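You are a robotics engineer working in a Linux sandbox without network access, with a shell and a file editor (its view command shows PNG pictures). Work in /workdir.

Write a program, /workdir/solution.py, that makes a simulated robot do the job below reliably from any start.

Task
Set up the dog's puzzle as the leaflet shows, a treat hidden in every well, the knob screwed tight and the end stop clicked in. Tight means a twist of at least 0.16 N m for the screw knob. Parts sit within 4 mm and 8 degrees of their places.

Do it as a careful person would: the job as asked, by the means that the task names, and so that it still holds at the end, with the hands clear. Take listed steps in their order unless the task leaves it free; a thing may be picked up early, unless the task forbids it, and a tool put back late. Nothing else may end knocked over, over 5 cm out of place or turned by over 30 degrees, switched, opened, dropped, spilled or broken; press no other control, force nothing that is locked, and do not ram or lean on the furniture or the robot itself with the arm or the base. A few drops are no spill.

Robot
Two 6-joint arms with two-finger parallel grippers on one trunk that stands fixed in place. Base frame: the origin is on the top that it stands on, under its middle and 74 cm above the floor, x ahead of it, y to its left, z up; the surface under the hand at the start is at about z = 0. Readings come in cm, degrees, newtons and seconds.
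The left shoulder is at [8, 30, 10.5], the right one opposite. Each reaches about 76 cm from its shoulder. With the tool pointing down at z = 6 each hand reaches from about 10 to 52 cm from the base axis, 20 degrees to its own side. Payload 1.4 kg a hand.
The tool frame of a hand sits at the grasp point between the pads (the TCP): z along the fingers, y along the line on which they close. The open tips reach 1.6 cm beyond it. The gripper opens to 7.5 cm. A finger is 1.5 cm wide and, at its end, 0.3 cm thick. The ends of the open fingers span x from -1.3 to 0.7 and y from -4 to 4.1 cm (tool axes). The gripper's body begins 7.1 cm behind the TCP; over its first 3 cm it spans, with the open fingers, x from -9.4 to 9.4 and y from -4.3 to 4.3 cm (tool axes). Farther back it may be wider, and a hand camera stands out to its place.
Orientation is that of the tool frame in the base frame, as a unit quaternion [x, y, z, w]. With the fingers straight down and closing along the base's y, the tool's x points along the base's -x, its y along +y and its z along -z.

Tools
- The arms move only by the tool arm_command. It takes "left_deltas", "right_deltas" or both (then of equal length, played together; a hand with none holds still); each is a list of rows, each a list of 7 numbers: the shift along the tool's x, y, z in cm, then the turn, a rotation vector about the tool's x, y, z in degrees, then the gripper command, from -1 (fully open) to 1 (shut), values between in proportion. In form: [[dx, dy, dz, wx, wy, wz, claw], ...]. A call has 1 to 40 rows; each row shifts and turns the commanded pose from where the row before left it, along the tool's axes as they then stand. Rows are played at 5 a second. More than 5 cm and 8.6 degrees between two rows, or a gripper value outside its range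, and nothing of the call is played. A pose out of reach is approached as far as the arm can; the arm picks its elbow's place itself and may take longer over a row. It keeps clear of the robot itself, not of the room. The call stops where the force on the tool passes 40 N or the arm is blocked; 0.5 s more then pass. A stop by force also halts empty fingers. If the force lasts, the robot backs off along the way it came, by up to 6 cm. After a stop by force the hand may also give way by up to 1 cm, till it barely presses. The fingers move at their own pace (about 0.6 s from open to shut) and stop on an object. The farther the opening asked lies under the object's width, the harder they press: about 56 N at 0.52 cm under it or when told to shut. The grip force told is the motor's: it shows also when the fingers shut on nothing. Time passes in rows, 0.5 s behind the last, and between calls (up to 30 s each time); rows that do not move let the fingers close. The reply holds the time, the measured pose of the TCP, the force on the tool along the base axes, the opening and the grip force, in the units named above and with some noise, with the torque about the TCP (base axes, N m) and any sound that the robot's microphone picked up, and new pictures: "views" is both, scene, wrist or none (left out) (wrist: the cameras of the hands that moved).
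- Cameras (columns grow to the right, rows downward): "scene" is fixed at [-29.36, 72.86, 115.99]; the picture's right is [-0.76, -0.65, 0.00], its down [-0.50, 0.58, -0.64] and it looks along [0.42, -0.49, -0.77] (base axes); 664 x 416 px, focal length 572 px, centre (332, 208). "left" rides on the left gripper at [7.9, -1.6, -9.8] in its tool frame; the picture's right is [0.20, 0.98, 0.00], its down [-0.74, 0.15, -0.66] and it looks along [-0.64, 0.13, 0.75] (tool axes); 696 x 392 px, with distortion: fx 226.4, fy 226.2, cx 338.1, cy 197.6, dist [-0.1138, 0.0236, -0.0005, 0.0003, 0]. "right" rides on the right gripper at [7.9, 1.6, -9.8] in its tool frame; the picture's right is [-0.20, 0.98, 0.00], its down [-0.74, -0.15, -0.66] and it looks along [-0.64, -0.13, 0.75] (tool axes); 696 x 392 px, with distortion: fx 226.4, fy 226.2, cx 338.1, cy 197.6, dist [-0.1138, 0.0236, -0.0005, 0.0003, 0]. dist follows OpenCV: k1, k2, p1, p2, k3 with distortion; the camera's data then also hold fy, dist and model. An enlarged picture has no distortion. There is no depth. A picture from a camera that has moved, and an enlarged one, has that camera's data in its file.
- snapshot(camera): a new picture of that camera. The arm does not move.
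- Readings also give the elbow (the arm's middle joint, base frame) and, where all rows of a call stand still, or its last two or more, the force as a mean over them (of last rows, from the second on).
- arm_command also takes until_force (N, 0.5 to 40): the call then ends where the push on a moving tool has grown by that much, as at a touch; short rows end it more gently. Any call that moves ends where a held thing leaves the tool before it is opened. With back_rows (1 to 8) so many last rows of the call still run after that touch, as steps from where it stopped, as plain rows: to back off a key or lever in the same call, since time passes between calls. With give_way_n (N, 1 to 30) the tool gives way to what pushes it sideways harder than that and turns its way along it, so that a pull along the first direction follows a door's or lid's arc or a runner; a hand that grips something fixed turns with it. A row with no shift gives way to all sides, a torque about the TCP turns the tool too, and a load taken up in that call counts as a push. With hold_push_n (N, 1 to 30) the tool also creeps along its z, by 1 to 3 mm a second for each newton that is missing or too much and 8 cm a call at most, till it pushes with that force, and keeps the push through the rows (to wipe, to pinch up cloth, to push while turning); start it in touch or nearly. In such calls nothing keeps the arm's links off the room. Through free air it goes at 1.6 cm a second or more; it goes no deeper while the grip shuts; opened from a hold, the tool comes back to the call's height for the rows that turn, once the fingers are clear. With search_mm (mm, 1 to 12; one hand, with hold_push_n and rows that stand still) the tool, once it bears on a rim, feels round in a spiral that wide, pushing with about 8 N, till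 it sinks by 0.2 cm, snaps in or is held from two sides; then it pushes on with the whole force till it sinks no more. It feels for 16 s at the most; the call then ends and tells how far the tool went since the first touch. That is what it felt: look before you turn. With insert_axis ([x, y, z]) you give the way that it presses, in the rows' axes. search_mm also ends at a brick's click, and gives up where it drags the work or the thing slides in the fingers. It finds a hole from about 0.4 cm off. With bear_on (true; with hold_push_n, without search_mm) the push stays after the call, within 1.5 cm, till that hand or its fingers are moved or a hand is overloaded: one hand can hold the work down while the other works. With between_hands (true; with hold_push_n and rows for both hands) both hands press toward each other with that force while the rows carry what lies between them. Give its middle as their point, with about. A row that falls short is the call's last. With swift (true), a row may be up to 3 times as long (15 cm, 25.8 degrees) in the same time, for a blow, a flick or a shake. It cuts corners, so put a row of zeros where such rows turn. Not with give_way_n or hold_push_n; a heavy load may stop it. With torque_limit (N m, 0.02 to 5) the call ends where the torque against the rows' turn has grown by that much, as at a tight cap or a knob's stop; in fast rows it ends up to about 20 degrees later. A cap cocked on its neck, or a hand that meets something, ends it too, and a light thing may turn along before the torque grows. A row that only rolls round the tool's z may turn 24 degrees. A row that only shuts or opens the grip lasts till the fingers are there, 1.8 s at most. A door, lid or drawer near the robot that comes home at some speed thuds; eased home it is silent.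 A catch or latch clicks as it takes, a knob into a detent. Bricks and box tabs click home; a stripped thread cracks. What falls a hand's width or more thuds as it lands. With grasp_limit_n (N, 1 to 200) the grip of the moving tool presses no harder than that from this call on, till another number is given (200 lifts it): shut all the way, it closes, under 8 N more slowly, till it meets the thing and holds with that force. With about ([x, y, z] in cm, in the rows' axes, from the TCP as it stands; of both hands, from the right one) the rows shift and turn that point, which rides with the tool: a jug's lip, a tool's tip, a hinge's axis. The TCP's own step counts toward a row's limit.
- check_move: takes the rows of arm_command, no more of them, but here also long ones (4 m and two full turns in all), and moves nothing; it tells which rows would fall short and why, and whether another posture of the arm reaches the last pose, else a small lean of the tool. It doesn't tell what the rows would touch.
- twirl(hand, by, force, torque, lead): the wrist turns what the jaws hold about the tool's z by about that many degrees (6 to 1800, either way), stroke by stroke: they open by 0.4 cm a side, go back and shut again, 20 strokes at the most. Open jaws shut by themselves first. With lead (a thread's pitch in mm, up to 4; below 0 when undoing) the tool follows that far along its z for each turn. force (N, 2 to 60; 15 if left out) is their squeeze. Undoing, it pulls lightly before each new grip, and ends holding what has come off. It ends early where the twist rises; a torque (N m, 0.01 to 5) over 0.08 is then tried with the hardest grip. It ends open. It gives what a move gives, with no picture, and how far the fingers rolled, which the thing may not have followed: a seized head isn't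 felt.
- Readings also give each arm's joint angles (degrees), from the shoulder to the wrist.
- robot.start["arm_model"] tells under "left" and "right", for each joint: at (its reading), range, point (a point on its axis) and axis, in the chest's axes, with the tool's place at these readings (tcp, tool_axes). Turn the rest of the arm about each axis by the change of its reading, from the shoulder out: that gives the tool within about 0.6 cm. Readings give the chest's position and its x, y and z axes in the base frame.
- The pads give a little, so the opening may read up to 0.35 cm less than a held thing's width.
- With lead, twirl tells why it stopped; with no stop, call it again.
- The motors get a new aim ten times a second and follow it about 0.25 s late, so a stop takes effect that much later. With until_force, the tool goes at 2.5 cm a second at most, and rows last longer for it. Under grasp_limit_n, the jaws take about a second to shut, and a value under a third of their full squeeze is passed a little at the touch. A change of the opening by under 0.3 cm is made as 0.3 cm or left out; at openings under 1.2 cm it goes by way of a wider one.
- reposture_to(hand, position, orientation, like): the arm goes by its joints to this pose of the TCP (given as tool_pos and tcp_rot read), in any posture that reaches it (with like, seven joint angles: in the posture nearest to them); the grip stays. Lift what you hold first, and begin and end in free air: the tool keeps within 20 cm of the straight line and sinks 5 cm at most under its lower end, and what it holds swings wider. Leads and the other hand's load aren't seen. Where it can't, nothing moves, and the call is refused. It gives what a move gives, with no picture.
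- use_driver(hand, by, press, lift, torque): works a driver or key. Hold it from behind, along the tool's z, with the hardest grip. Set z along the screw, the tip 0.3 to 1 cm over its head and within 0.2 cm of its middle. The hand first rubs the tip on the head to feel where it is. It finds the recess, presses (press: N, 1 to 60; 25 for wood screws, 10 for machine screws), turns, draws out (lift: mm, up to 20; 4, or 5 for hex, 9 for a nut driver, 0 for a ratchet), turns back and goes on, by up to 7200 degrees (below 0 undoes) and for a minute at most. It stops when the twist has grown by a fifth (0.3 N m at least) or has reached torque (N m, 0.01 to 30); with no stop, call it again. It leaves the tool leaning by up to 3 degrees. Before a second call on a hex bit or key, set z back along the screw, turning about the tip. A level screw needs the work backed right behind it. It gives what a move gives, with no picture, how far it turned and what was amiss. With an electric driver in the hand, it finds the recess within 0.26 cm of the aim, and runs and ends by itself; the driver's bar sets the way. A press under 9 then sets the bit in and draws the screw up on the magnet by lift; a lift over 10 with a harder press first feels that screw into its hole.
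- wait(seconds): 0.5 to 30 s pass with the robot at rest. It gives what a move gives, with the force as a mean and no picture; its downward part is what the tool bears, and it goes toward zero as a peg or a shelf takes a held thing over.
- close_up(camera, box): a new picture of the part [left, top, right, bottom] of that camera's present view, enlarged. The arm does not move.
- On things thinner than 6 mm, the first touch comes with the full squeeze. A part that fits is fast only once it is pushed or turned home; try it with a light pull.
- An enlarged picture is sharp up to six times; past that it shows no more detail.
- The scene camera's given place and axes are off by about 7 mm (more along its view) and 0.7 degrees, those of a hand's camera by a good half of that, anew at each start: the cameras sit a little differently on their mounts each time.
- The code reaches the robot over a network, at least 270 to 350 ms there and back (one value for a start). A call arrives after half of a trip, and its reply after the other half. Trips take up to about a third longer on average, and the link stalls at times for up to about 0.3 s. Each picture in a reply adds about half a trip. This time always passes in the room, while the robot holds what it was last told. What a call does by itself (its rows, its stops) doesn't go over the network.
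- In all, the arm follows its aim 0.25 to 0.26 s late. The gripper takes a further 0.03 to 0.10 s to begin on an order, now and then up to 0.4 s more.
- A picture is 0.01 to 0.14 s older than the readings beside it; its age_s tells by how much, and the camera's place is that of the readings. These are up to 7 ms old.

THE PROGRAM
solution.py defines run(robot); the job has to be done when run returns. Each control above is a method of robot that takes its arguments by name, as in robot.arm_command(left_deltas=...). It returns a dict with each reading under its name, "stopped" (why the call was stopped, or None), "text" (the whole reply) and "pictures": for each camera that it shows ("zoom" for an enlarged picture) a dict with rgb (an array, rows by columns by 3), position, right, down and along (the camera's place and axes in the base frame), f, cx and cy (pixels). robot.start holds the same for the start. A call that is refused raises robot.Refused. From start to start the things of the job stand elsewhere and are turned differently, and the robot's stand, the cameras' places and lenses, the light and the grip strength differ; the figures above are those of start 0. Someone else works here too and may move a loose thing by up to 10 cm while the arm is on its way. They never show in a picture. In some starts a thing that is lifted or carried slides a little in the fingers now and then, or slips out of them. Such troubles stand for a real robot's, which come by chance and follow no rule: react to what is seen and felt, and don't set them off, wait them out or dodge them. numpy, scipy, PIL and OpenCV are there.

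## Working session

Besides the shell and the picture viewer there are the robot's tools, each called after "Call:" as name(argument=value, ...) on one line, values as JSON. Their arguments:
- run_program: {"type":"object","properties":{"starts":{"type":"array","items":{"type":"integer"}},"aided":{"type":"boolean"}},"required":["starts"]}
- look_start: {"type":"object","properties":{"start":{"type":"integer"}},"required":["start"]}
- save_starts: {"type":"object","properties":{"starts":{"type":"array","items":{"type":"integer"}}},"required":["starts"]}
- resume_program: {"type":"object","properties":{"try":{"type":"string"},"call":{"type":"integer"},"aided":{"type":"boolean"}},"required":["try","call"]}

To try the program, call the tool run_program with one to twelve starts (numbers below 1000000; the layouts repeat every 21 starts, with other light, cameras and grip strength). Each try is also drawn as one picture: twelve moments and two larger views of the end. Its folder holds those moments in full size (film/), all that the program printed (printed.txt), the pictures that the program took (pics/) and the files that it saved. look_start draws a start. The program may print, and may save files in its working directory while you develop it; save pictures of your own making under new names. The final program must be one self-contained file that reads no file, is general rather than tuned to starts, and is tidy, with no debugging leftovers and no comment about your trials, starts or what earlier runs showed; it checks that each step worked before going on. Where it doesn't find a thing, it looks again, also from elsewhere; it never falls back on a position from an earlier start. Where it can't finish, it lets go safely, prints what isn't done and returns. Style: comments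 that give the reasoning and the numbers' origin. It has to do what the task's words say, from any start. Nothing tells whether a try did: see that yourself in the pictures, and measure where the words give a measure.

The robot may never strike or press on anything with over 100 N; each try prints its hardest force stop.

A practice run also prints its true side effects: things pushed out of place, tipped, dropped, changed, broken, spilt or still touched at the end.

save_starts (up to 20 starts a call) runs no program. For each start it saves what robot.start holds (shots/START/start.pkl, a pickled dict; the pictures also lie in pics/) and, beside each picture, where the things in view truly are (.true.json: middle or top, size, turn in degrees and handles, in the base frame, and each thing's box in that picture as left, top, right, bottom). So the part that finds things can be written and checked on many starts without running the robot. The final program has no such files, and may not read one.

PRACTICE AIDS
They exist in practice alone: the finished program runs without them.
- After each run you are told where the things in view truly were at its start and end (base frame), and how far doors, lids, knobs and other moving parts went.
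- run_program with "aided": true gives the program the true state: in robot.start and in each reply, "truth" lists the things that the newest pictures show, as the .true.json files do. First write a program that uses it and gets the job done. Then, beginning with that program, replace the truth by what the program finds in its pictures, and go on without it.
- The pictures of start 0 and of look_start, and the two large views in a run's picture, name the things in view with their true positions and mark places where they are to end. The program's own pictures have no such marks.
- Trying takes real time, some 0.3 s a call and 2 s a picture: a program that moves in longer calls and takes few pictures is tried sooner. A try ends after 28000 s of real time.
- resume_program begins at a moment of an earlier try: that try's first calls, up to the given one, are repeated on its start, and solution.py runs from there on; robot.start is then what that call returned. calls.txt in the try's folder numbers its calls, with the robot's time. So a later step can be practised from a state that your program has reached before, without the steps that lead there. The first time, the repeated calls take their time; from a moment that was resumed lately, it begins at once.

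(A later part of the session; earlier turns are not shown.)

Call:
run_program(starts=[0,1,3,4,5,6], aided=true)

```text
start 0: the program ran to its end; ended at 1123 s after 567 calls; force stops 0; side effects: none; picture: runs/013_start0/film.png
truly, at the start (base frame, cm): dog puzzle board middle [29.1, 3.5, 3.9], turned -89.0 degrees; bone shaped treat middle [30.9, -21.6, 1.1], turned -15.0 degrees; bone shaped treat middle [29.8, -26.4, 1.1], turned -9.0 degrees; bone shaped treat middle [28.7, -31.1, 1.1], turned -17.0 degrees; bone shaped treat middle [27.6, -35.9, 1.1], turned -21.0 degrees; bone shaped treat middle [36.2, -22.8, 1.1], turned -5.0 degrees; bone shaped treat middle [35.1, -27.6, 1.1], turned -12.0 degrees; bone shaped treat middle [33.9, -32.4, 1.1], turned -11.0 degrees; bone shaped treat middle [32.8, -37.1, 1.1], turned -12.0 degrees; red stopper middle [4.3, -10.3, 2.0], turned 16.0 degrees; green stopper middle [42.9, -47.4, 2.0], turned -100.0 degrees; yellow stopper middle [45.5, -32.0, 2.0], turned -9.0 degrees; blue slide middle [54.2, 30.8, 1.6], turned 80.0 degrees; orange slide middle [46.7, 46.1, 1.6], turned 177.0 degrees; spacer ring middle [46.4, -4.9, 2.3], turned -92.0 degrees; puzzle disc middle [22.9, 34.9, 1.4], turned 143.0 degrees
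truly, at the end (base frame, cm): dog puzzle board middle [29.1, 3.5, 3.9], turned -89.0 degrees; red stopper middle [34.3, 0.5, 4.8], turned -1.0 degrees; green stopper middle [34.5, -5.8, 4.8], turned -36.0 degrees; yellow stopper middle [34.5, -12.0, 4.8], turned -8.0 degrees; blue slide middle [24.4, -0.5, 4.9], turned -89.0 degrees; orange slide middle [24.5, -5.9, 4.9], turned 91.0 degrees; puzzle disc middle [29.0, 13.3, 5.2], turned -89.0 degrees; locking peg middle [42.2, 24.3, 2.3], turned 154.0 degrees; screw knob middle [12.6, 0.1, 1.0], turned -108.0 degrees; end stop middle [24.6, -10.8, 4.2], turned -67.0 degrees; biscuit tray middle [31.9, -29.4, 0.5], turned -103.0 degrees
Stopped at screw knob: there is no way for the arm.
Not done: screw knob, locking peg.

start 1: the program ran to its end; ended at 1207 s after 524 calls; force stops 0; side effects: none; picture: runs/013_start1/film.png
truly, at the start (base frame, cm): dog puzzle board middle [23.2, 19.7, 3.9], turned -92.0 degrees; bone shaped treat middle [15.7, -6.0, 1.1], turned -2.0 degrees; bone shaped treat middle [15.7, -10.9, 1.1], turned 3.0 degrees; bone shaped treat middle [15.6, -15.8, 1.1], turned -5.0 degrees; bone shaped treat middle [15.6, -20.7, 1.1], turned -8.0 degrees; bone shaped treat middle [21.1, -6.0, 1.1], turned 8.0 degrees; bone shaped treat middle [21.1, -10.9, 1.1], turned 1.0 degrees; bone shaped treat middle [21.0, -15.8, 1.1], turned 2.0 degrees; bone shaped treat middle [21.0, -20.7, 1.1], turned 1.0 degrees; red stopper middle [33.1, -16.7, 2.0], turned 157.0 degrees; green stopper middle [2.9, 13.7, 2.0], turned 126.0 degrees; yellow stopper middle [28.3, -34.0, 2.0], turned -153.0 degrees; blue slide middle [28.2, 51.1, 1.6], turned -164.0 degrees; orange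 slide middle [37.6, 44.8, 1.6], turned -14.0 degrees; spacer ring middle [39.8, 24.7, 2.3], turned -100.0 degrees; puzzle disc middle [13.3, 55.5, 1.4], turned -160.0 degrees
truly, at the end (base frame, cm): dog puzzle board middle [23.2, 19.7, 3.9], turned -92.0 degrees; red stopper middle [28.2, 16.6, 4.7], turned -161.0 degrees; green stopper middle [28.1, 10.2, 4.7], turned -119.0 degrees; yellow stopper middle [27.9, 4.0, 4.7], turned -65.0 degrees; blue slide middle [18.4, 15.9, 4.9], turned 88.0 degrees; orange slide middle [18.3, 10.5, 4.9], turned -92.0 degrees; puzzle disc middle [23.5, 29.5, 5.2], turned -92.0 degrees; locking peg middle [26.1, 24.7, 4.5], turned -41.0 degrees; screw knob middle [23.5, 29.5, 7.7], turned -73.0 degrees; end stop middle [18.1, 5.6, 4.2], turned -75.0 degrees; top frame middle [-4.2, -89.0, 0.6], turned -90.0 degrees; birdfeeder roof middle [13.5, -91.5, 3.3], turned -90.0 degrees; biscuit tray middle [18.3, -13.2, 0.5], turned -90.0 degrees
The puzzle is set up.

start 3: the program ran to its end; ended at 856 s after 421 calls; force stops 0; side effects: none; picture: runs/013_start3/film.png
truly, at the start (base frame, cm): dog puzzle board middle [28.5, -15.0, 3.9], turned -90.0 degrees; bone shaped treat middle [21.8, -40.6, 1.1], turned -2.0 degrees; bone shaped treat middle [21.8, -45.5, 1.1], turned 4.0 degrees; bone shaped treat middle [21.8, -50.4, 1.1], turned -4.0 degrees; bone shaped treat middle [21.8, -55.3, 1.1], turned -8.0 degrees; bone shaped treat middle [27.2, -40.6, 1.1], turned 8.0 degrees; bone shaped treat middle [27.2, -45.5, 1.1], turned 1.0 degrees; bone shaped treat middle [27.2, -50.4, 1.1], turned 3.0 degrees; bone shaped treat middle [27.2, -55.3, 1.1], turned 1.0 degrees; red stopper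 middle [44.5, -37.0, 2.0], turned 170.0 degrees; green stopper middle [46.8, -56.0, 2.0], turned 146.0 degrees; yellow stopper middle [8.3, -50.5, 2.0], turned 53.0 degrees; blue slide middle [45.8, 0.5, 1.6], turned -88.0 degrees; orange slide middle [55.4, 18.7, 1.6], turned -87.0 degrees; spacer ring middle [43.7, -19.1, 2.3], turned -93.0 degrees; puzzle disc middle [22.5, 19.8, 1.4], turned -27.0 degrees
truly, at the end (base frame, cm): dog puzzle board middle [28.5, -15.0, 3.9], turned -90.0 degrees; bone shaped treat middle [25.6, -9.2, 3.3], turned 91.0 degrees; bone shaped treat middle [26.0, -1.3, 1.9], turned 87.0 degrees; bone shaped treat middle [23.6, -24.6, 1.9], turned 91.0 degrees; bone shaped treat middle [33.7, -18.1, 1.9], turned 90.0 degrees; bone shaped treat middle [33.2, -5.3, 1.9], turned 90.0 degrees; bone shaped treat middle [23.7, -19.0, 1.9], turned 90.0 degrees; bone shaped treat middle [33.6, -24.3, 1.9], turned 89.0 degrees; red stopper middle [44.5, -37.0, 2.0], turned 170.0 degrees; green stopper middle [46.8, -56.0, 2.0], turned 146.0 degrees; yellow stopper middle [8.3, -50.5, 2.0], turned 53.0 degrees; blue slide middle [45.8, 0.5, 1.6], turned -88.0 degrees; orange slide middle [55.4, 18.7, 1.6], turned -87.0 degrees; spacer ring middle [43.7, -19.1, 2.3], turned -93.0 degrees; puzzle disc middle [22.5, 19.8, 1.4], turned -27.0 degrees; locking peg middle [42.2, -30.7, 2.3], turned 77.0 degrees
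Stopped at treat in well 8: there is no way for the arm.
Not done: treat in well 8, red stopper, green stopper, yellow stopper, blue slide, orange slide, end stop, spacer ring, disc, screw knob, locking peg.

start 4: the program ran to its end; ended at 840 s after 445 calls; force stops 0; side effects: none; picture: runs/013_start4/film.png
truly, at the start (base frame, cm): dog puzzle board middle [22.4, -20.3, 3.9], turned -89.0 degrees; bone shaped treat middle [17.3, -45.4, 1.1], turned -2.0 degrees; bone shaped treat middle [17.3, -50.3, 1.1], turned 4.0 degrees; bone shaped treat middle [17.3, -55.2, 1.1], turned -4.0 degrees; bone shaped treat middle [17.3, -60.1, 1.1], turned -7.0 degrees; bone shaped treat middle [22.7, -45.4, 1.1], turned 9.0 degrees; bone shaped treat middle [22.7, -50.3, 1.1], turned 1.0 degrees; bone shaped treat middle [22.7, -55.2, 1.1], turned 3.0 degrees; bone shaped treat middle [22.7, -60.1, 1.1], turned 1.0 degrees; red stopper middle [-0.8, -45.2, 2.0], turned -44.0 degrees; green stopper middle [40.5, -37.5, 2.0], turned -32.0 degrees; yellow stopper middle [33.6, -71.4, 2.0], turned -141.0 degrees; blue slide middle [40.3, 0.9, 1.6], turned 156.0 degrees; orange slide middle [49.9, 12.5, 1.6], turned -59.0 degrees; spacer ring middle [42.0, -19.6, 2.3], turned -72.0 degrees; puzzle disc middle [17.1, 12.0, 1.4], turned 64.0 degrees
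truly, at the end (base frame, cm): dog puzzle board middle [22.4, -20.3, 3.9], turned -89.0 degrees; bone shaped treat middle [26.9, -10.7, 1.9], turned 91.0 degrees; bone shaped treat middle [19.4, -14.6, 1.9], turned 93.0 degrees; bone shaped treat middle [17.8, -29.6, 1.9], turned -89.0 degrees; bone shaped treat middle [19.9, -6.6, 1.9], turned 91.0 degrees; red stopper middle [27.7, -23.2, 4.7], turned 65.0 degrees; green stopper middle [27.7, -29.5, 4.7], turned 19.0 degrees; yellow stopper middle [27.7, -35.8, 4.7], turned -103.0 degrees; blue slide middle [17.8, -24.3, 4.9], turned 91.0 degrees; orange slide middle [17.9, -36.1, 4.9], turned -90.0 degrees; spacer ring middle [42.0, -19.6, 2.3], turned -72.0 degrees; puzzle disc middle [17.1, 12.0, 1.4], turned 64.0 degrees; locking peg middle [38.6, -25.8, 2.3], turned 51.0 degrees; screw knob middle [34.7, -53.1, 1.0], turned 63.0 degrees; end stop middle [40.1, -13.9, 2.5], turned -72.0 degrees; biscuit tray middle [20.0, -52.7, 0.5], turned -90.0 degrees
Stopped at orange slide: no hand can push it.
Not done: orange slide, end stop, spacer ring, disc, screw knob, locking peg.

start 5: the program ran to its end; ended at 1646 s after 763 calls; force stops 0; side effects: none; picture: runs/013_start5/film.png
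truly, at the start (base frame, cm): dog puzzle board middle [23.1, 13.1, 3.9], turned 88.0 degrees; bone shaped treat middle [17.2, -18.6, 1.1], turned 15.0 degrees; bone shaped treat middle [18.6, -23.3, 1.1], turned 21.0 degrees; bone shaped treat middle [20.0, -28.0, 1.1], turned 13.0 degrees; bone shaped treat middle [21.4, -32.7, 1.1], turned 9.0 degrees; bone shaped treat middle [22.4, -17.0, 1.1], turned 25.0 degrees; bone shaped treat middle [23.8, -21.7, 1.1], turned 18.0 degrees; bone shaped treat middle [25.2, -26.4, 1.1], turned 19.0 degrees; bone shaped treat middle [26.6, -31.1, 1.1], turned 18.0 degrees; red stopper middle [40.4, -17.1, 2.0], turned -2.0 degrees; green stopper middle [44.9, -25.4, 2.0], turned -106.0 degrees; yellow stopper middle [36.5, -35.5, 2.0], turned -133.0 degrees; blue slide middle [39.2, 29.3, 1.6], turned -97.0 degrees; orange slide middle [56.7, 34.6, 1.6], turned -94.0 degrees; spacer ring middle [43.8, 9.8, 2.3], turned -99.0 degrees; puzzle disc middle [27.0, 46.8, 1.4], turned -167.0 degrees
truly, at the end (base frame, cm): dog puzzle board middle [23.0, 13.1, 3.9], turned 88.0 degrees; red stopper middle [18.0, 16.3, 4.9], turned 52.0 degrees; blue slide middle [27.8, 16.9, 4.9], turned -92.0 degrees; orange slide middle [28.0, 22.3, 4.9], turned -92.0 degrees; puzzle disc middle [22.7, 3.3, 5.2], turned 87.0 degrees; locking peg middle [20.2, 8.1, 4.5], turned -48.0 degrees; screw knob middle [22.7, 3.3, 7.7], turned -74.0 degrees; end stop middle [28.3, 27.2, 4.2], turned 52.0 degrees; biscuit tray middle [21.9, -24.8, 0.5], turned -73.0 degrees
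The puzzle is set up.

start 6: the program ran to its end; ended at 1300 s after 596 calls; force stops 0; side effects: none; picture: runs/013_start6/film.png
truly, at the start (base frame, cm): dog puzzle board middle [26.1, 14.2, 3.9], turned -91.0 degrees; bone shaped treat middle [22.3, -10.0, 1.1], turned -4.0 degrees; bone shaped treat middle [22.1, -14.9, 1.1], turned 2.0 degrees; bone shaped treat middle [22.0, -19.8, 1.1], turned -6.0 degrees; bone shaped treat middle [21.8, -24.7, 1.1], turned -10.0 degrees; bone shaped treat middle [27.7, -10.2, 1.1], turned 6.0 degrees; bone shaped treat middle [27.5, -15.1, 1.1], turned -1.0 degrees; bone shaped treat middle [27.4, -20.0, 1.1], turned 1.0 degrees; bone shaped treat middle [27.2, -24.9, 1.1], turned -1.0 degrees; red stopper middle [58.0, -17.0, 2.0], turned 22.0 degrees; green stopper middle [43.1, -27.1, 2.0], turned -115.0 degrees; yellow stopper middle [33.1, -36.7, 2.0], turned -147.0 degrees; blue slide middle [44.0, 33.6, 1.6], turned -104.0 degrees; orange slide middle [48.5, 59.7, 1.6], turned -148.0 degrees; spacer ring middle [48.7, 3.2, 2.3], turned -85.0 degrees; puzzle disc middle [15.7, 53.0, 1.4], turned -99.0 degrees
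truly, at the end (base frame, cm): dog puzzle board middle [26.0, 14.2, 3.9], turned -91.0 degrees; red stopper middle [31.1, 11.2, 4.7], turned 59.0 degrees; green stopper middle [31.0, 4.8, 4.7], turned -61.0 degrees; yellow stopper middle [31.0, -1.4, 4.8], turned -85.0 degrees; blue slide middle [21.3, 10.3, 4.9], turned -91.0 degrees; orange slide middle [21.2, 4.9, 4.9], turned 89.0 degrees; puzzle disc middle [26.2, 24.1, 5.2], turned -89.0 degrees; locking peg middle [29.0, 19.3, 4.5], turned 10.0 degrees; screw knob middle [26.2, 24.0, 7.7], turned -109.0 degrees; end stop middle [21.1, 0.1, 4.2], turned 43.0 degrees; top frame middle [0.8, -94.0, 0.6], turned -90.0 degrees; biscuit tray middle [24.7, -17.4, 0.5], turned -92.0 degrees
The puzzle is set up.
```

```bash
cd /workdir; for s in 0 1 3 4 5 6; do echo "== $s"; grep -n "SETBACK\|SAID\|FOLLOW\|Traceback\|END" runs/013_start$s/dbg.txt | cut -c1-210 | awk '{k=$3$4$5$6$7$8; if (k==p) c++; else {if (c) print "   x" c; c=0; print}; p=k}' | head -40; done
```

```text
== 0
359:[353 681] SETBACK it won't go in
413:[411 797]     FOLLOW {'rest': 3, 'free': False} tool [ 5.15 -5.06  6.55] [-0. -4. -0.] 
   x1
468:[468 912]     SAID {'stopped': "stopped in row 12 (right hand): the force on the tool changed by as much as was asked; the commanded pose now lies on the row's line, as far along as the tool got", 'heard': 
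469:[468 912]     FOLLOW {'free': False, 'until_force': 20} tool [14.38 -4.89  6.53] [ 0. -1.  1.] stopped in row 12 (right hand): the force on the tool changed by as much as was asked; the commanded pose now l
554:[542 1072] SETBACK it isn't what it seemed
558:[545 1078] SETBACK there is no way for the arm
   x7
587:[566 1113] SETBACK screw knob: there is no way for the arm
588:[567 1123] END cpu 67
== 1
350:[307 687]     FOLLOW {'rest': 3, 'free': False} tool [ 5.19 -5.31  6.48] [ 1. -5.  2.] 
   x1
403:[359 786]     SAID {'stopped': "stopped in row 17 (right hand): the force on the tool changed by as much as was asked; the commanded pose now lies on the row's line, as far along as the tool got", 'heard': 
404:[359 786]     FOLLOW {'free': False, 'until_force': 20} tool [14.68 -4.76  5.99] [-0.  1.  1.] stopped in row 17 (right hand): the force on the tool changed by as much as was asked; the commanded pose now l
518:[483 1130]     SAID {'stopped': 'stopped in row 26 (left hand): the torque grew by the amount asked; the commanded pose is now the measured one', 'stopped in row 26 (left hand)': 'the torque grew by the amo
519:[483 1130]     FOLLOW {'free': False, 'torque_limit': 0.25} tool [-9.87  0.07  8.43] [ 1. -0.  1.] stopped in row 26 (left hand): the torque grew by the amount asked; the commanded pose is now the measured 
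524:[488 1146]     SAID {'stopped': 'stopped in row 22 (left hand): the torque grew by the amount asked; the commanded pose is now the measured one', 'stopped in row 22 (left hand)': 'the torque grew by the amo
525:[488 1146]     FOLLOW {'free': False, 'torque_limit': 0.25} tool [-9.97  0.19  8.46] [0. 1. 1.] stopped in row 22 (left hand): the torque grew by the amount asked; the commanded pose is now the measured one
530:[493 1155]     SAID {'stopped': 'stopped in row 3 (left hand): the torque grew by the amount asked; the commanded pose is now the measured one', 'stopped in row 3 (left hand)': 'the torque grew by the amoun
531:[493 1155]     FOLLOW {'free': False, 'torque_limit': 0.25} tool [-9.67  0.07  8.37] [0. 0. 1.] stopped in row 3 (left hand): the torque grew by the amount asked; the commanded pose is now the measured one
572:[524 1206] END cpu 65
== 3
353:[349 696] SETBACK there is no way for the arm
   x9
426:[421 856] SETBACK treat in well 8: there is no way for the arm
427:[421 856] END cpu 57
== 4
412:[377 717]     FOLLOW {'rest': 3, 'free': False} tool [ 5.17 -4.9   6.47] [-2. -5.  1.] 
455:[420 804] SETBACK no hand can push it
   x8
488:[444 836] SETBACK orange slide: no hand can push it
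489:[445 840] END cpu 51
== 5
287:[250 557] SETBACK it isn't between the fingers
   x4
517:[492 1003]     FOLLOW {'rest': 3, 'free': False} tool [ 5.15 -4.38  6.26] [-2.  5.  0.] 
   x1
580:[545 1104]     SAID {'stopped': "stopped in row 11 (left hand): the force on the tool changed by as much as was asked; the commanded pose now lies on the row's line, as far along as the tool got", 'heard': 
581:[545 1104]     FOLLOW {'free': False, 'until_force': 20} tool [14.26 -4.45  6.24] [-1.  2. -1.] stopped in row 11 (left hand): the force on the tool changed by as much as was asked; the commanded pose now l
725:[719 1568]     SAID {'stopped': 'stopped in row 3 (left hand): the torque grew by the amount asked; the commanded pose is now the measured one', 'stopped in row 3 (left hand)': 'the torque grew by the amoun
726:[719 1568]     FOLLOW {'free': False, 'torque_limit': 0.25} tool [-9.9  -0.06  8.65] [ 3. -1.  2.] stopped in row 3 (left hand): the torque grew by the amount asked; the commanded pose is now the measured o
731:[726 1582]     SAID {'stopped': 'stopped in row 10 (left hand): the torque grew by the amount asked; the commanded pose is now the measured one', 'stopped in row 10 (left hand)': 'the torque grew by the amo
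732:[726 1582]     FOLLOW {'free': False, 'torque_limit': 0.25} tool [-9.85 -0.11  8.61] [ 2. -2.  2.] stopped in row 10 (left hand): the torque grew by the amount asked; the commanded pose is now the measured 
737:[732 1591]     SAID {'stopped': 'stopped in row 3 (left hand): the torque grew by the amount asked; the commanded pose is now the measured one', 'stopped in row 3 (left hand)': 'the torque grew by the amoun
738:[732 1591]     FOLLOW {'free': False, 'torque_limit': 0.25} tool [-9.89 -0.    8.71] [ 2. -2.  1.] stopped in row 3 (left hand): the torque grew by the amount asked; the commanded pose is now the measured o
779:[763 1645] END cpu 93
== 6
79:[58 194] SETBACK it isn't where it was
360:[329 669]     FOLLOW {'rest': 3, 'free': False} tool [ 5.23 -5.2   6.28] [ 1. -6.  2.] 
   x1
418:[380 766]     SAID {'stopped': "stopped in row 14 (left hand): the force on the tool changed by as much as was asked; the commanded pose now lies on the row's line, as far along as the tool got", 'heard': '
419:[380 766]     FOLLOW {'free': False, 'until_force': 20} tool [14.09 -4.88  6.06] [-0.  3. -1.] stopped in row 14 (left hand): the force on the tool changed by as much as was asked; the commanded pose now li
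438:[396 792]     SAID {'stopped': 'stopped in row 3 (left hand): the held thing left the tool; the commanded pose is now the measured one', 'stopped in row 3 (left hand)': 'the held thing left the tool; the co
439:[396 792]     FOLLOW {} tool [10.66 22.28  6.16] [-3.  2. -0.] stopped in row 3 (left hand): the held thing left the tool; the commanded pose is now the measured one
440:[396 792] SETBACK stopped in row 3 (left hand): the held thing left the tool; the commanded pose is now the measured one
579:[557 1233]     SAID {'stopped': 'stopped in row 6 (left hand): the torque grew by the amount asked; the commanded pose is now the measured one', 'stopped in row 6 (left hand)': 'the torque grew by the amoun
580:[557 1233]     FOLLOW {'free': False, 'torque_limit': 0.25} tool [-9.83  0.01  8.45] [3. 0. 0.] stopped in row 6 (left hand): the torque grew by the amount asked; the commanded pose is now the measured one
585:[565 1245]     SAID {'stopped': 'stopped in row 3 (left hand): the torque grew by the amount asked; the commanded pose is now the measured one', 'stopped in row 3 (left hand)': 'the torque grew by the amoun
586:[565 1245]     FOLLOW {'free': False, 'torque_limit': 0.25} tool [-9.77  0.02  8.46] [ 2. -0.  1.] stopped in row 3 (left hand): the torque grew by the amount asked; the commanded pose is now the measured o
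627:[596 1300] END cpu 65
```

View /workdir/runs/013_start1/film.png

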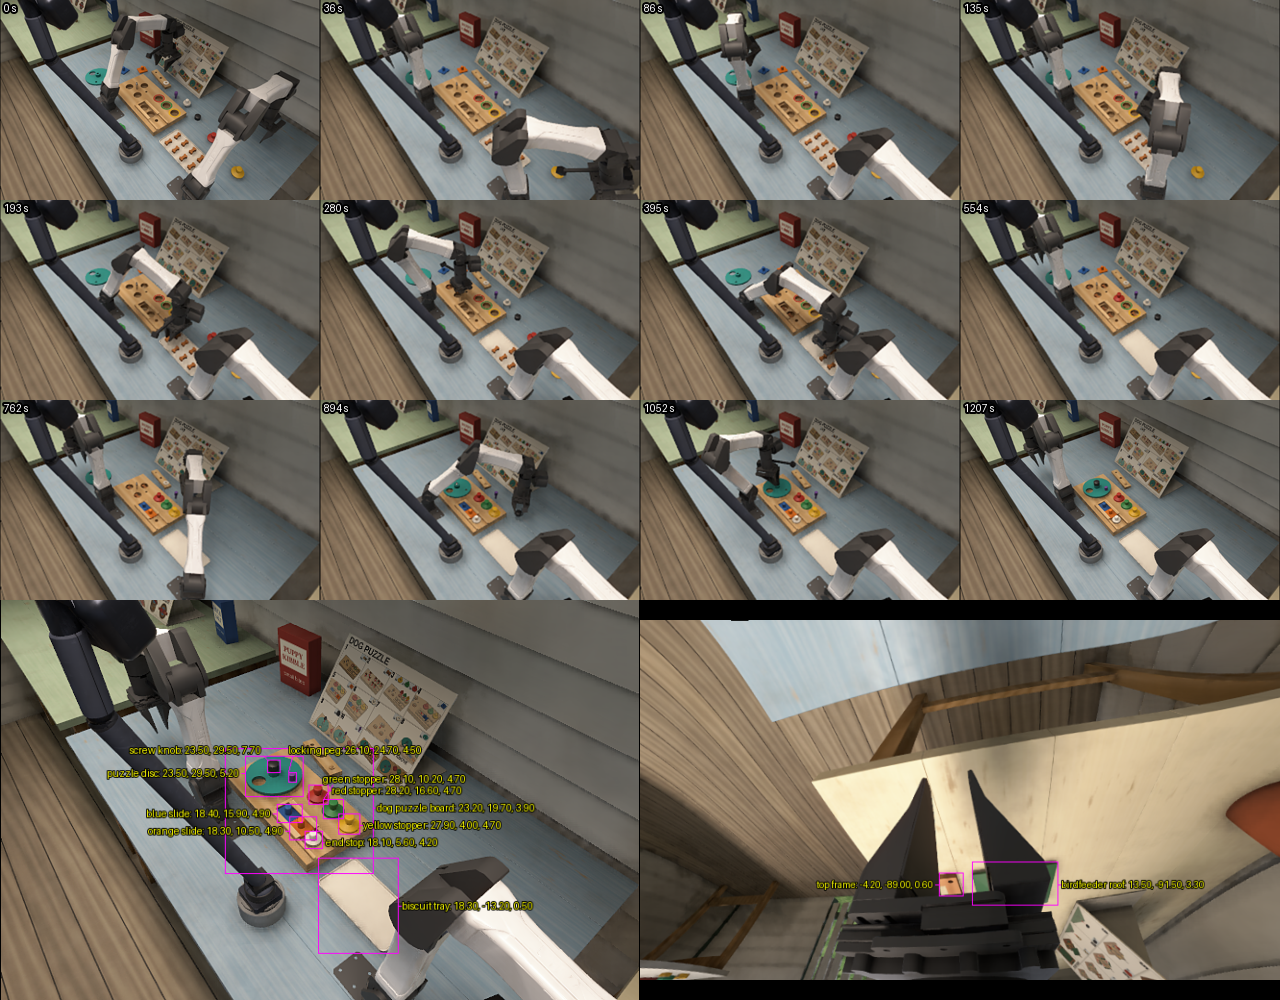

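```bash
cd /workdir && wc -l src/*.py exp/*.py && cat tools/build.sh && cat src/a_geom.py src/b_parts.py
```

```text
   111 src/a_geom.py
   148 src/b_parts.py
   429 src/c_vision.py
   360 src/d_arm.py
   308 src/e_world.py
   222 src/f_plan.py
   526 src/g_job.py
    32 exp/bench1.py
    23 exp/e1.py
    29 exp/e2.py
    59 exp/e3.py
    28 exp/e3run.py
    45 exp/e4run.py
    28 exp/e5run.py
    65 exp/kin0.py
     1 exp/only.py
     2 exp/only_begin.py
    20 exp/rec.py
     6 exp/some.py
    87 exp/trace.py
     1 exp/which.py
  2530 total
#!/bin/bash
# build.sh [experiment file]: concatenates the sources (and recorder + experiment) into solution.py
cd /workdir
if [ -z "$1" ]; then cat src/*.py > solution.py; else cat src/*.py exp/rec.py "$@" > solution.py; fi
python3 -m py_compile solution.py
import itertools
from dataclasses import dataclass
from functools import cache, cached_property, partial

import cv2
import numpy as np
from scipy.spatial.transform import Rotation


# ---------------------------------------------------------------------------
# Geometry. Lengths are cm, angles degrees, poses 4 x 4 matrices.
# ---------------------------------------------------------------------------

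def rx(a):
    c, s = np.cos(np.radians(a)), np.sin(np.radians(a))
    return np.array([[1, 0, 0], [0, c, -s], [0, s, c]])


def ry(a):
    c, s = np.cos(np.radians(a)), np.sin(np.radians(a))
    return np.array([[c, 0, s], [0, 1, 0], [-s, 0, c]])


def rz(a):
    c, s = np.cos(np.radians(a)), np.sin(np.radians(a))
    return np.array([[c, -s, 0], [s, c, 0], [0, 0, 1]])


def pose(R=None, p=(0, 0, 0)):
    T = np.eye(4)
    T[:3, 3] = p
    if R is not None:
        T[:3, :3] = R
    return T


def shift(x=0.0, y=0.0, z=0.0):
    return pose(None, (x, y, z))


def inv(T):
    return pose(T[:3, :3].T, -T[:3, :3].T @ T[:3, 3])


def apply(T, points):
    return np.asarray(points, float) @ T[:3, :3].T + T[:3, 3]


def from_step(x):
    """The pose of a step [shift, rotation vector], as in a row of arm_command."""
    return pose(cv2.Rodrigues(np.radians(np.asarray(x[3:6], float)))[0], x[:3])


def to_step(T):
    return np.r_[T[:3, 3], Rotation.from_matrix(T[:3, :3]).as_rotvec(degrees=True)]


def adjoint(T):
    """Carries a small step made in the frame T into the frame that T is given in."""
    R, (x, y, z) = T[:3, :3], np.radians(T[:3, 3])
    return np.block([[R, np.array([[0, -z, y], [z, 0, -x], [-y, x, 0]]) @ R],
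                     [np.zeros((3, 3)), R]])


def spread(*sigmas):
    return np.diag(np.square(np.array(sigmas, float)))


def norm(v):
    return np.linalg.norm(v, axis=-1)


def unit(v):
    return v / np.maximum(norm(v), 1e-9)[..., None]


def wrap(angle, period=360.0):
    return (angle + period / 2) % period - period / 2


def bearing(v):
    return np.degrees(np.arctan2(v[1], v[0]))


def yaw_of(T):
    return bearing(T[:2, 0])


def lean_of(T):
    return np.degrees(np.arccos(np.clip(T[2, 2], -1, 1)))


def ring(radius, z, centre=(0, 0), n=48):
    a = np.arange(n) * 2 * np.pi / n
    return np.c_[centre[0] + radius * np.cos(a), centre[1] + radius * np.sin(a), np.full(n, z)]


def turned(*profile, centre=(0, 0), n=48):
    """The corners of a convex turned piece, from its (radius, height) pairs."""
    return np.vstack([ring(r, z, centre, n) for r, z in profile])


def block(xs, ys, zs):
    return np.array(list(itertools.product(xs, ys, zs)), float)



def between(a, b, step):
    """From a to b in even steps of at most `step` in any coordinate, without a itself."""
    n = int(np.abs(b - a).max() / step) + 1
    return [a + (b - a) * (k + 1) / n for k in range(n)]


# ---------------------------------------------------------------------------
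# The puzzle's measures, from fitting these shapes to close-ups (good to about 0.03 cm).
# The board's frame lies on the table under its middle, x toward the channel's open end;
# a part's frame lies under its foot.
# ---------------------------------------------------------------------------

TOP = 3.3
WELL_RADIUS, WELL_FLOOR = 2.09, 1.25
POST = np.array([-9.8, 0.0])
SHOULDER, POST_TIP, PITCH = 6.62, 7.9, 0.125
CHANNEL_Y, RAIL_TOP, LIP_TOP, CHANNEL_MOUTH = -4.7, 4.2, 4.6, 15.6
DISC_WELLS = [POST + 4.7 * rz(a)[:2, 0] for a in (90, 210, 330)]
RING_WELLS = {c: np.array([3.0 + 6.3 * i, 5.2]) for i, c in enumerate(('red', 'green', 'yellow'))}
SLIDE_WELLS = [np.array([4.0, CHANNEL_Y]), np.array([9.45, CHANNEL_Y])]
WELLS = DISC_WELLS + SLIDE_WELLS + list(RING_WELLS.values())
STOP_HOLE = np.array([14.25, CHANNEL_Y])
SMALL_HOLE = 5.5 * rz(30)[:2, 0]
PEG_HOLE = POST + SMALL_HOLE

SLAB = block((-19, 19), (-10, 10), (0, TOP))
FITTINGS = [block((0.4, 1.27), CHANNEL_Y + np.array([-3.4, 3.4]), (TOP, LIP_TOP)),
            turned((0.6, TOP), (0.6, SHOULDER), centre=POST, n=12),
            turned((0.4, SHOULDER), (0.4, POST_TIP), centre=POST, n=12)]
for side in (-1, 1):
    FITTINGS += [block((1.27, 19), CHANNEL_Y + side * np.array([2.58, 3.4]), (TOP, RAIL_TOP)),
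                 block((1.27, 12.2), CHANNEL_Y + side * np.array([1.97, 3.4]), (RAIL_TOP, LIP_TOP))]

RACK_TOP, TRAY_FLOOR, TRAY_RIM = 2.0, 0.4, 0.9


def rod(radius, foot, top, bevel=0.0, centre=(0, 0), n=48):
    """A cylinder whose upper edge is rounded by `bevel`."""
    edge = [(radius - bevel * (1 - np.cos(a)), top - bevel * (1 - np.sin(a)))
            for a in np.linspace(0, np.pi / 2, 4 if bevel else 1)]
    return turned((radius, foot), *edge, centre=centre, n=n)


@dataclass(eq=False)
class Part:
    """A kind of loose part."""

    name: str
    colour: str
    pieces: list          # convex pieces, each as its corners
    width: float          # between the pads
    tips: float           # how far above its foot the fingertips hold it
    squeeze: float        # N
    period: float = 0     # it looks the same after this turn; 0 if it is round
    flats: float = 0      # it can be gripped at every such turn; 0 if at any
    face: float = 0       # the height of its widest flat face, if that shows a sharp edge
    holes: tuple = ()     # radius, height and centre of each hole's upper rim
    perch: tuple = ()     # the colour of what it may lie on other than the table, and its foot's height there
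    tumbles: tuple = ()   # turns about x at which it comes to rest after a fall

    def __post_init__(self):
        self.corners = np.vstack(self.pieces)
        self.height = self.corners[:, 2].max()
        self.radius = norm(self.corners[:, :2]).max()
        self.opening = self.width + 1.8
        # The poses in which it may lie on a floor, and how readily each is believed.
        self.rests = [(np.eye(4), 1.0)]
        self.rests += [(pose(rx(a), [0, 0, -(self.corners @ rx(a)[2]).min()]), 0.92) for a in self.tumbles]


# The treat is a biscuit, so it is held with less than the 7 N that dent soft food.
TREAT = Part('treat', 'treat',
             [rod(0.51, 0, 1.35, centre=(x, y), n=20) for x in (-1.185, 1.185) for y in (-0.42, 0.42)]
             + [block((-1.185, 1.185), (-0.55, 0.55), (0, 1.35))],
             width=1.8, tips=0.6, squeeze=4, period=180, flats=180, face=1.35, perch=('white', TRAY_FLOOR))
STOPPERS = {c: Part(c + ' stopper', c,
                    [rod(1.95, 0, 0.6), rod(2.55, 0.62, 1.13), turned((2.3, 1.22), (0.9, 1.73)),
                     rod(0.9, 1.7, 2.73), rod(1.195, 2.73, 3.89, 0.2)],
                    width=2.4, tips=2.3, squeeze=35, face=1.13) for c in RING_WELLS}
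SLIDES = {c: Part(c + ' slide', c,
                  [block((-2.67, 2.67), (-2.47, 2.47), (0.02, 0.79)), rod(0.89, 0.79, 3.2, 0.2)],
                  width=1.8, tips=1.3, squeeze=35, period=180, face=0.79) for c in ('blue', 'orange')}
END_STOP = Part('end stop', 'white', [rod(0.7, 0, 1.05), rod(2.0, 1.05, 1.93), rod(0.9, 1.93, 3.95, 0.2)],
                width=1.8, tips=2.2, squeeze=45, face=1.93, perch=('wood', RACK_TOP - 1.05))
SPACER = Part('spacer ring', 'white', [rod(1.6, 0, 0.5)], width=3.2, tips=0.08, squeeze=25, face=0.5,
              holes=((0.65, 0.5, (0, 0)),), perch=('wood', RACK_TOP))
DISC = Part('disc', 'teal', [rod(7.58, 0, 1.0, n=96), rod(1.5, 1.0, 2.8)], width=3.0, tips=1.25, squeeze=35,
            period=360, face=1.0, holes=((1.9, 1.0, (0, -4.7)), (0.59, 1.0, SMALL_HOLE), (0.65, 2.8, (0, 0))))
KNOB = Part('screw knob', 'black',
            [np.vstack([turned((1.6, 0), (1.6, 1.73), n=10), turned((0.9, 1.92), (0.1, 2.0), n=10)])],
            width=3.05, tips=0.35, squeeze=20, period=36, flats=36)
PEG = Part('locking peg', 'purple',
           [rod(0.485, 0, 2.52), np.vstack([ring(0.75, 2.52), rod(0.895, 2.66, 4.6, 0.15)])],
           width=1.8, tips=2.9, squeeze=35)
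PARTS = [TREAT, *STOPPERS.values(), *SLIDES.values(), END_STOP, SPACER, DISC, KNOB, PEG]


@dataclass(eq=False)
class Goal:
    """Where a part belongs, in the board's frame."""

    part: Part
    spot: np.ndarray
    foot: float
    rims: tuple           # heights at which its foot can catch on the way down
    name: str = ''

    def __post_init__(self):
        self.name = self.name or self.part.name
        self.pose = shift(*self.spot, self.foot)
        # A slide is let into the channel's open end; all else goes straight down.
        self.entry = shift(CHANNEL_MOUTH, CHANNEL_Y, TOP) if self.part in SLIDES.values() else self.pose


# In the leaflet's order. It shows the treats lying along the board.
GOALS = [Goal(TREAT, well, WELL_FLOOR, (TOP,), f'treat in well {k + 1}') for k, well in enumerate(WELLS)]
GOALS += [Goal(STOPPERS[colour], well, TOP - 0.6, (TOP,)) for colour, well in RING_WELLS.items()]
GOALS += [Goal(part, well, TOP, (RAIL_TOP,)) for part, well in zip(SLIDES.values(), SLIDE_WELLS)]
GOALS += [Goal(END_STOP, STOP_HOLE, TOP - 1.05, (TOP,)),
          Goal(SPACER, POST, TOP, (POST_TIP, SHOULDER)),
          Goal(DISC, POST, TOP + 0.5, (POST_TIP, SHOULDER)),
          Goal(KNOB, POST, SHOULDER, (POST_TIP,)),
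          Goal(PEG, PEG_HOLE, TOP - 1.0, (TOP + 1.5, TOP))]


# ---------------------------------------------------------------------------
# The hand's measures in the tool frame, likewise from pictures.
# ---------------------------------------------------------------------------

TIP, FINGER_FRONT = 1.6, 0.7
# A finger is a wedge. Its sections: z, x of the back edge, and thickness at the front.
FINGER = [(TIP, -0.39, 0.28), (0.6, -1.3, 0.456), (-1.13, -2.88, 0.75), (-5.25, -5.4, 2.45), (-6.1, -5.4, 2.45)]


def fingers(gap):
    pieces = []
    for side in (-1, 1):
        cuts = [np.array([[back, 0, z], [back, 0.2, z], [0.69, 0, z], [0.69, thick, z]]) for z, back, thick in FINGER]
        pieces += [(np.vstack(pair) + [0, gap / 2, 0]) * [1, side, 1] for pair in zip(cuts, cuts[1:])]
    return pieces


def hand_body(gap):
    """The gripper's plate and motor, and the carriages that the fingers ride on."""
    return [block((-9.4, 0.9), (-4.8, 4.8), (-9, -6.9)), turned((3, -9), (3, -16), centre=(-4.4, 0), n=12),
            *(block((-9.6, 0.9), (side * gap / 2, side * (gap / 2 + 2.7)), (-8, -5.9)) for side in (-1, 1))]


# The mast between the arms: a round foot, a joint, and a pole that leans back by 20 degrees.
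MAST = [rod(5.4, 0, 4), rod(4.2, 4, 10.5)]
MAST += [np.vstack([ring(2.6, z + 5, (0.5 - 0.33 * (z - 11), 0)), ring(2.6, z + 5, (-15, 0))])
         for z in range(10, 45, 5)]
```

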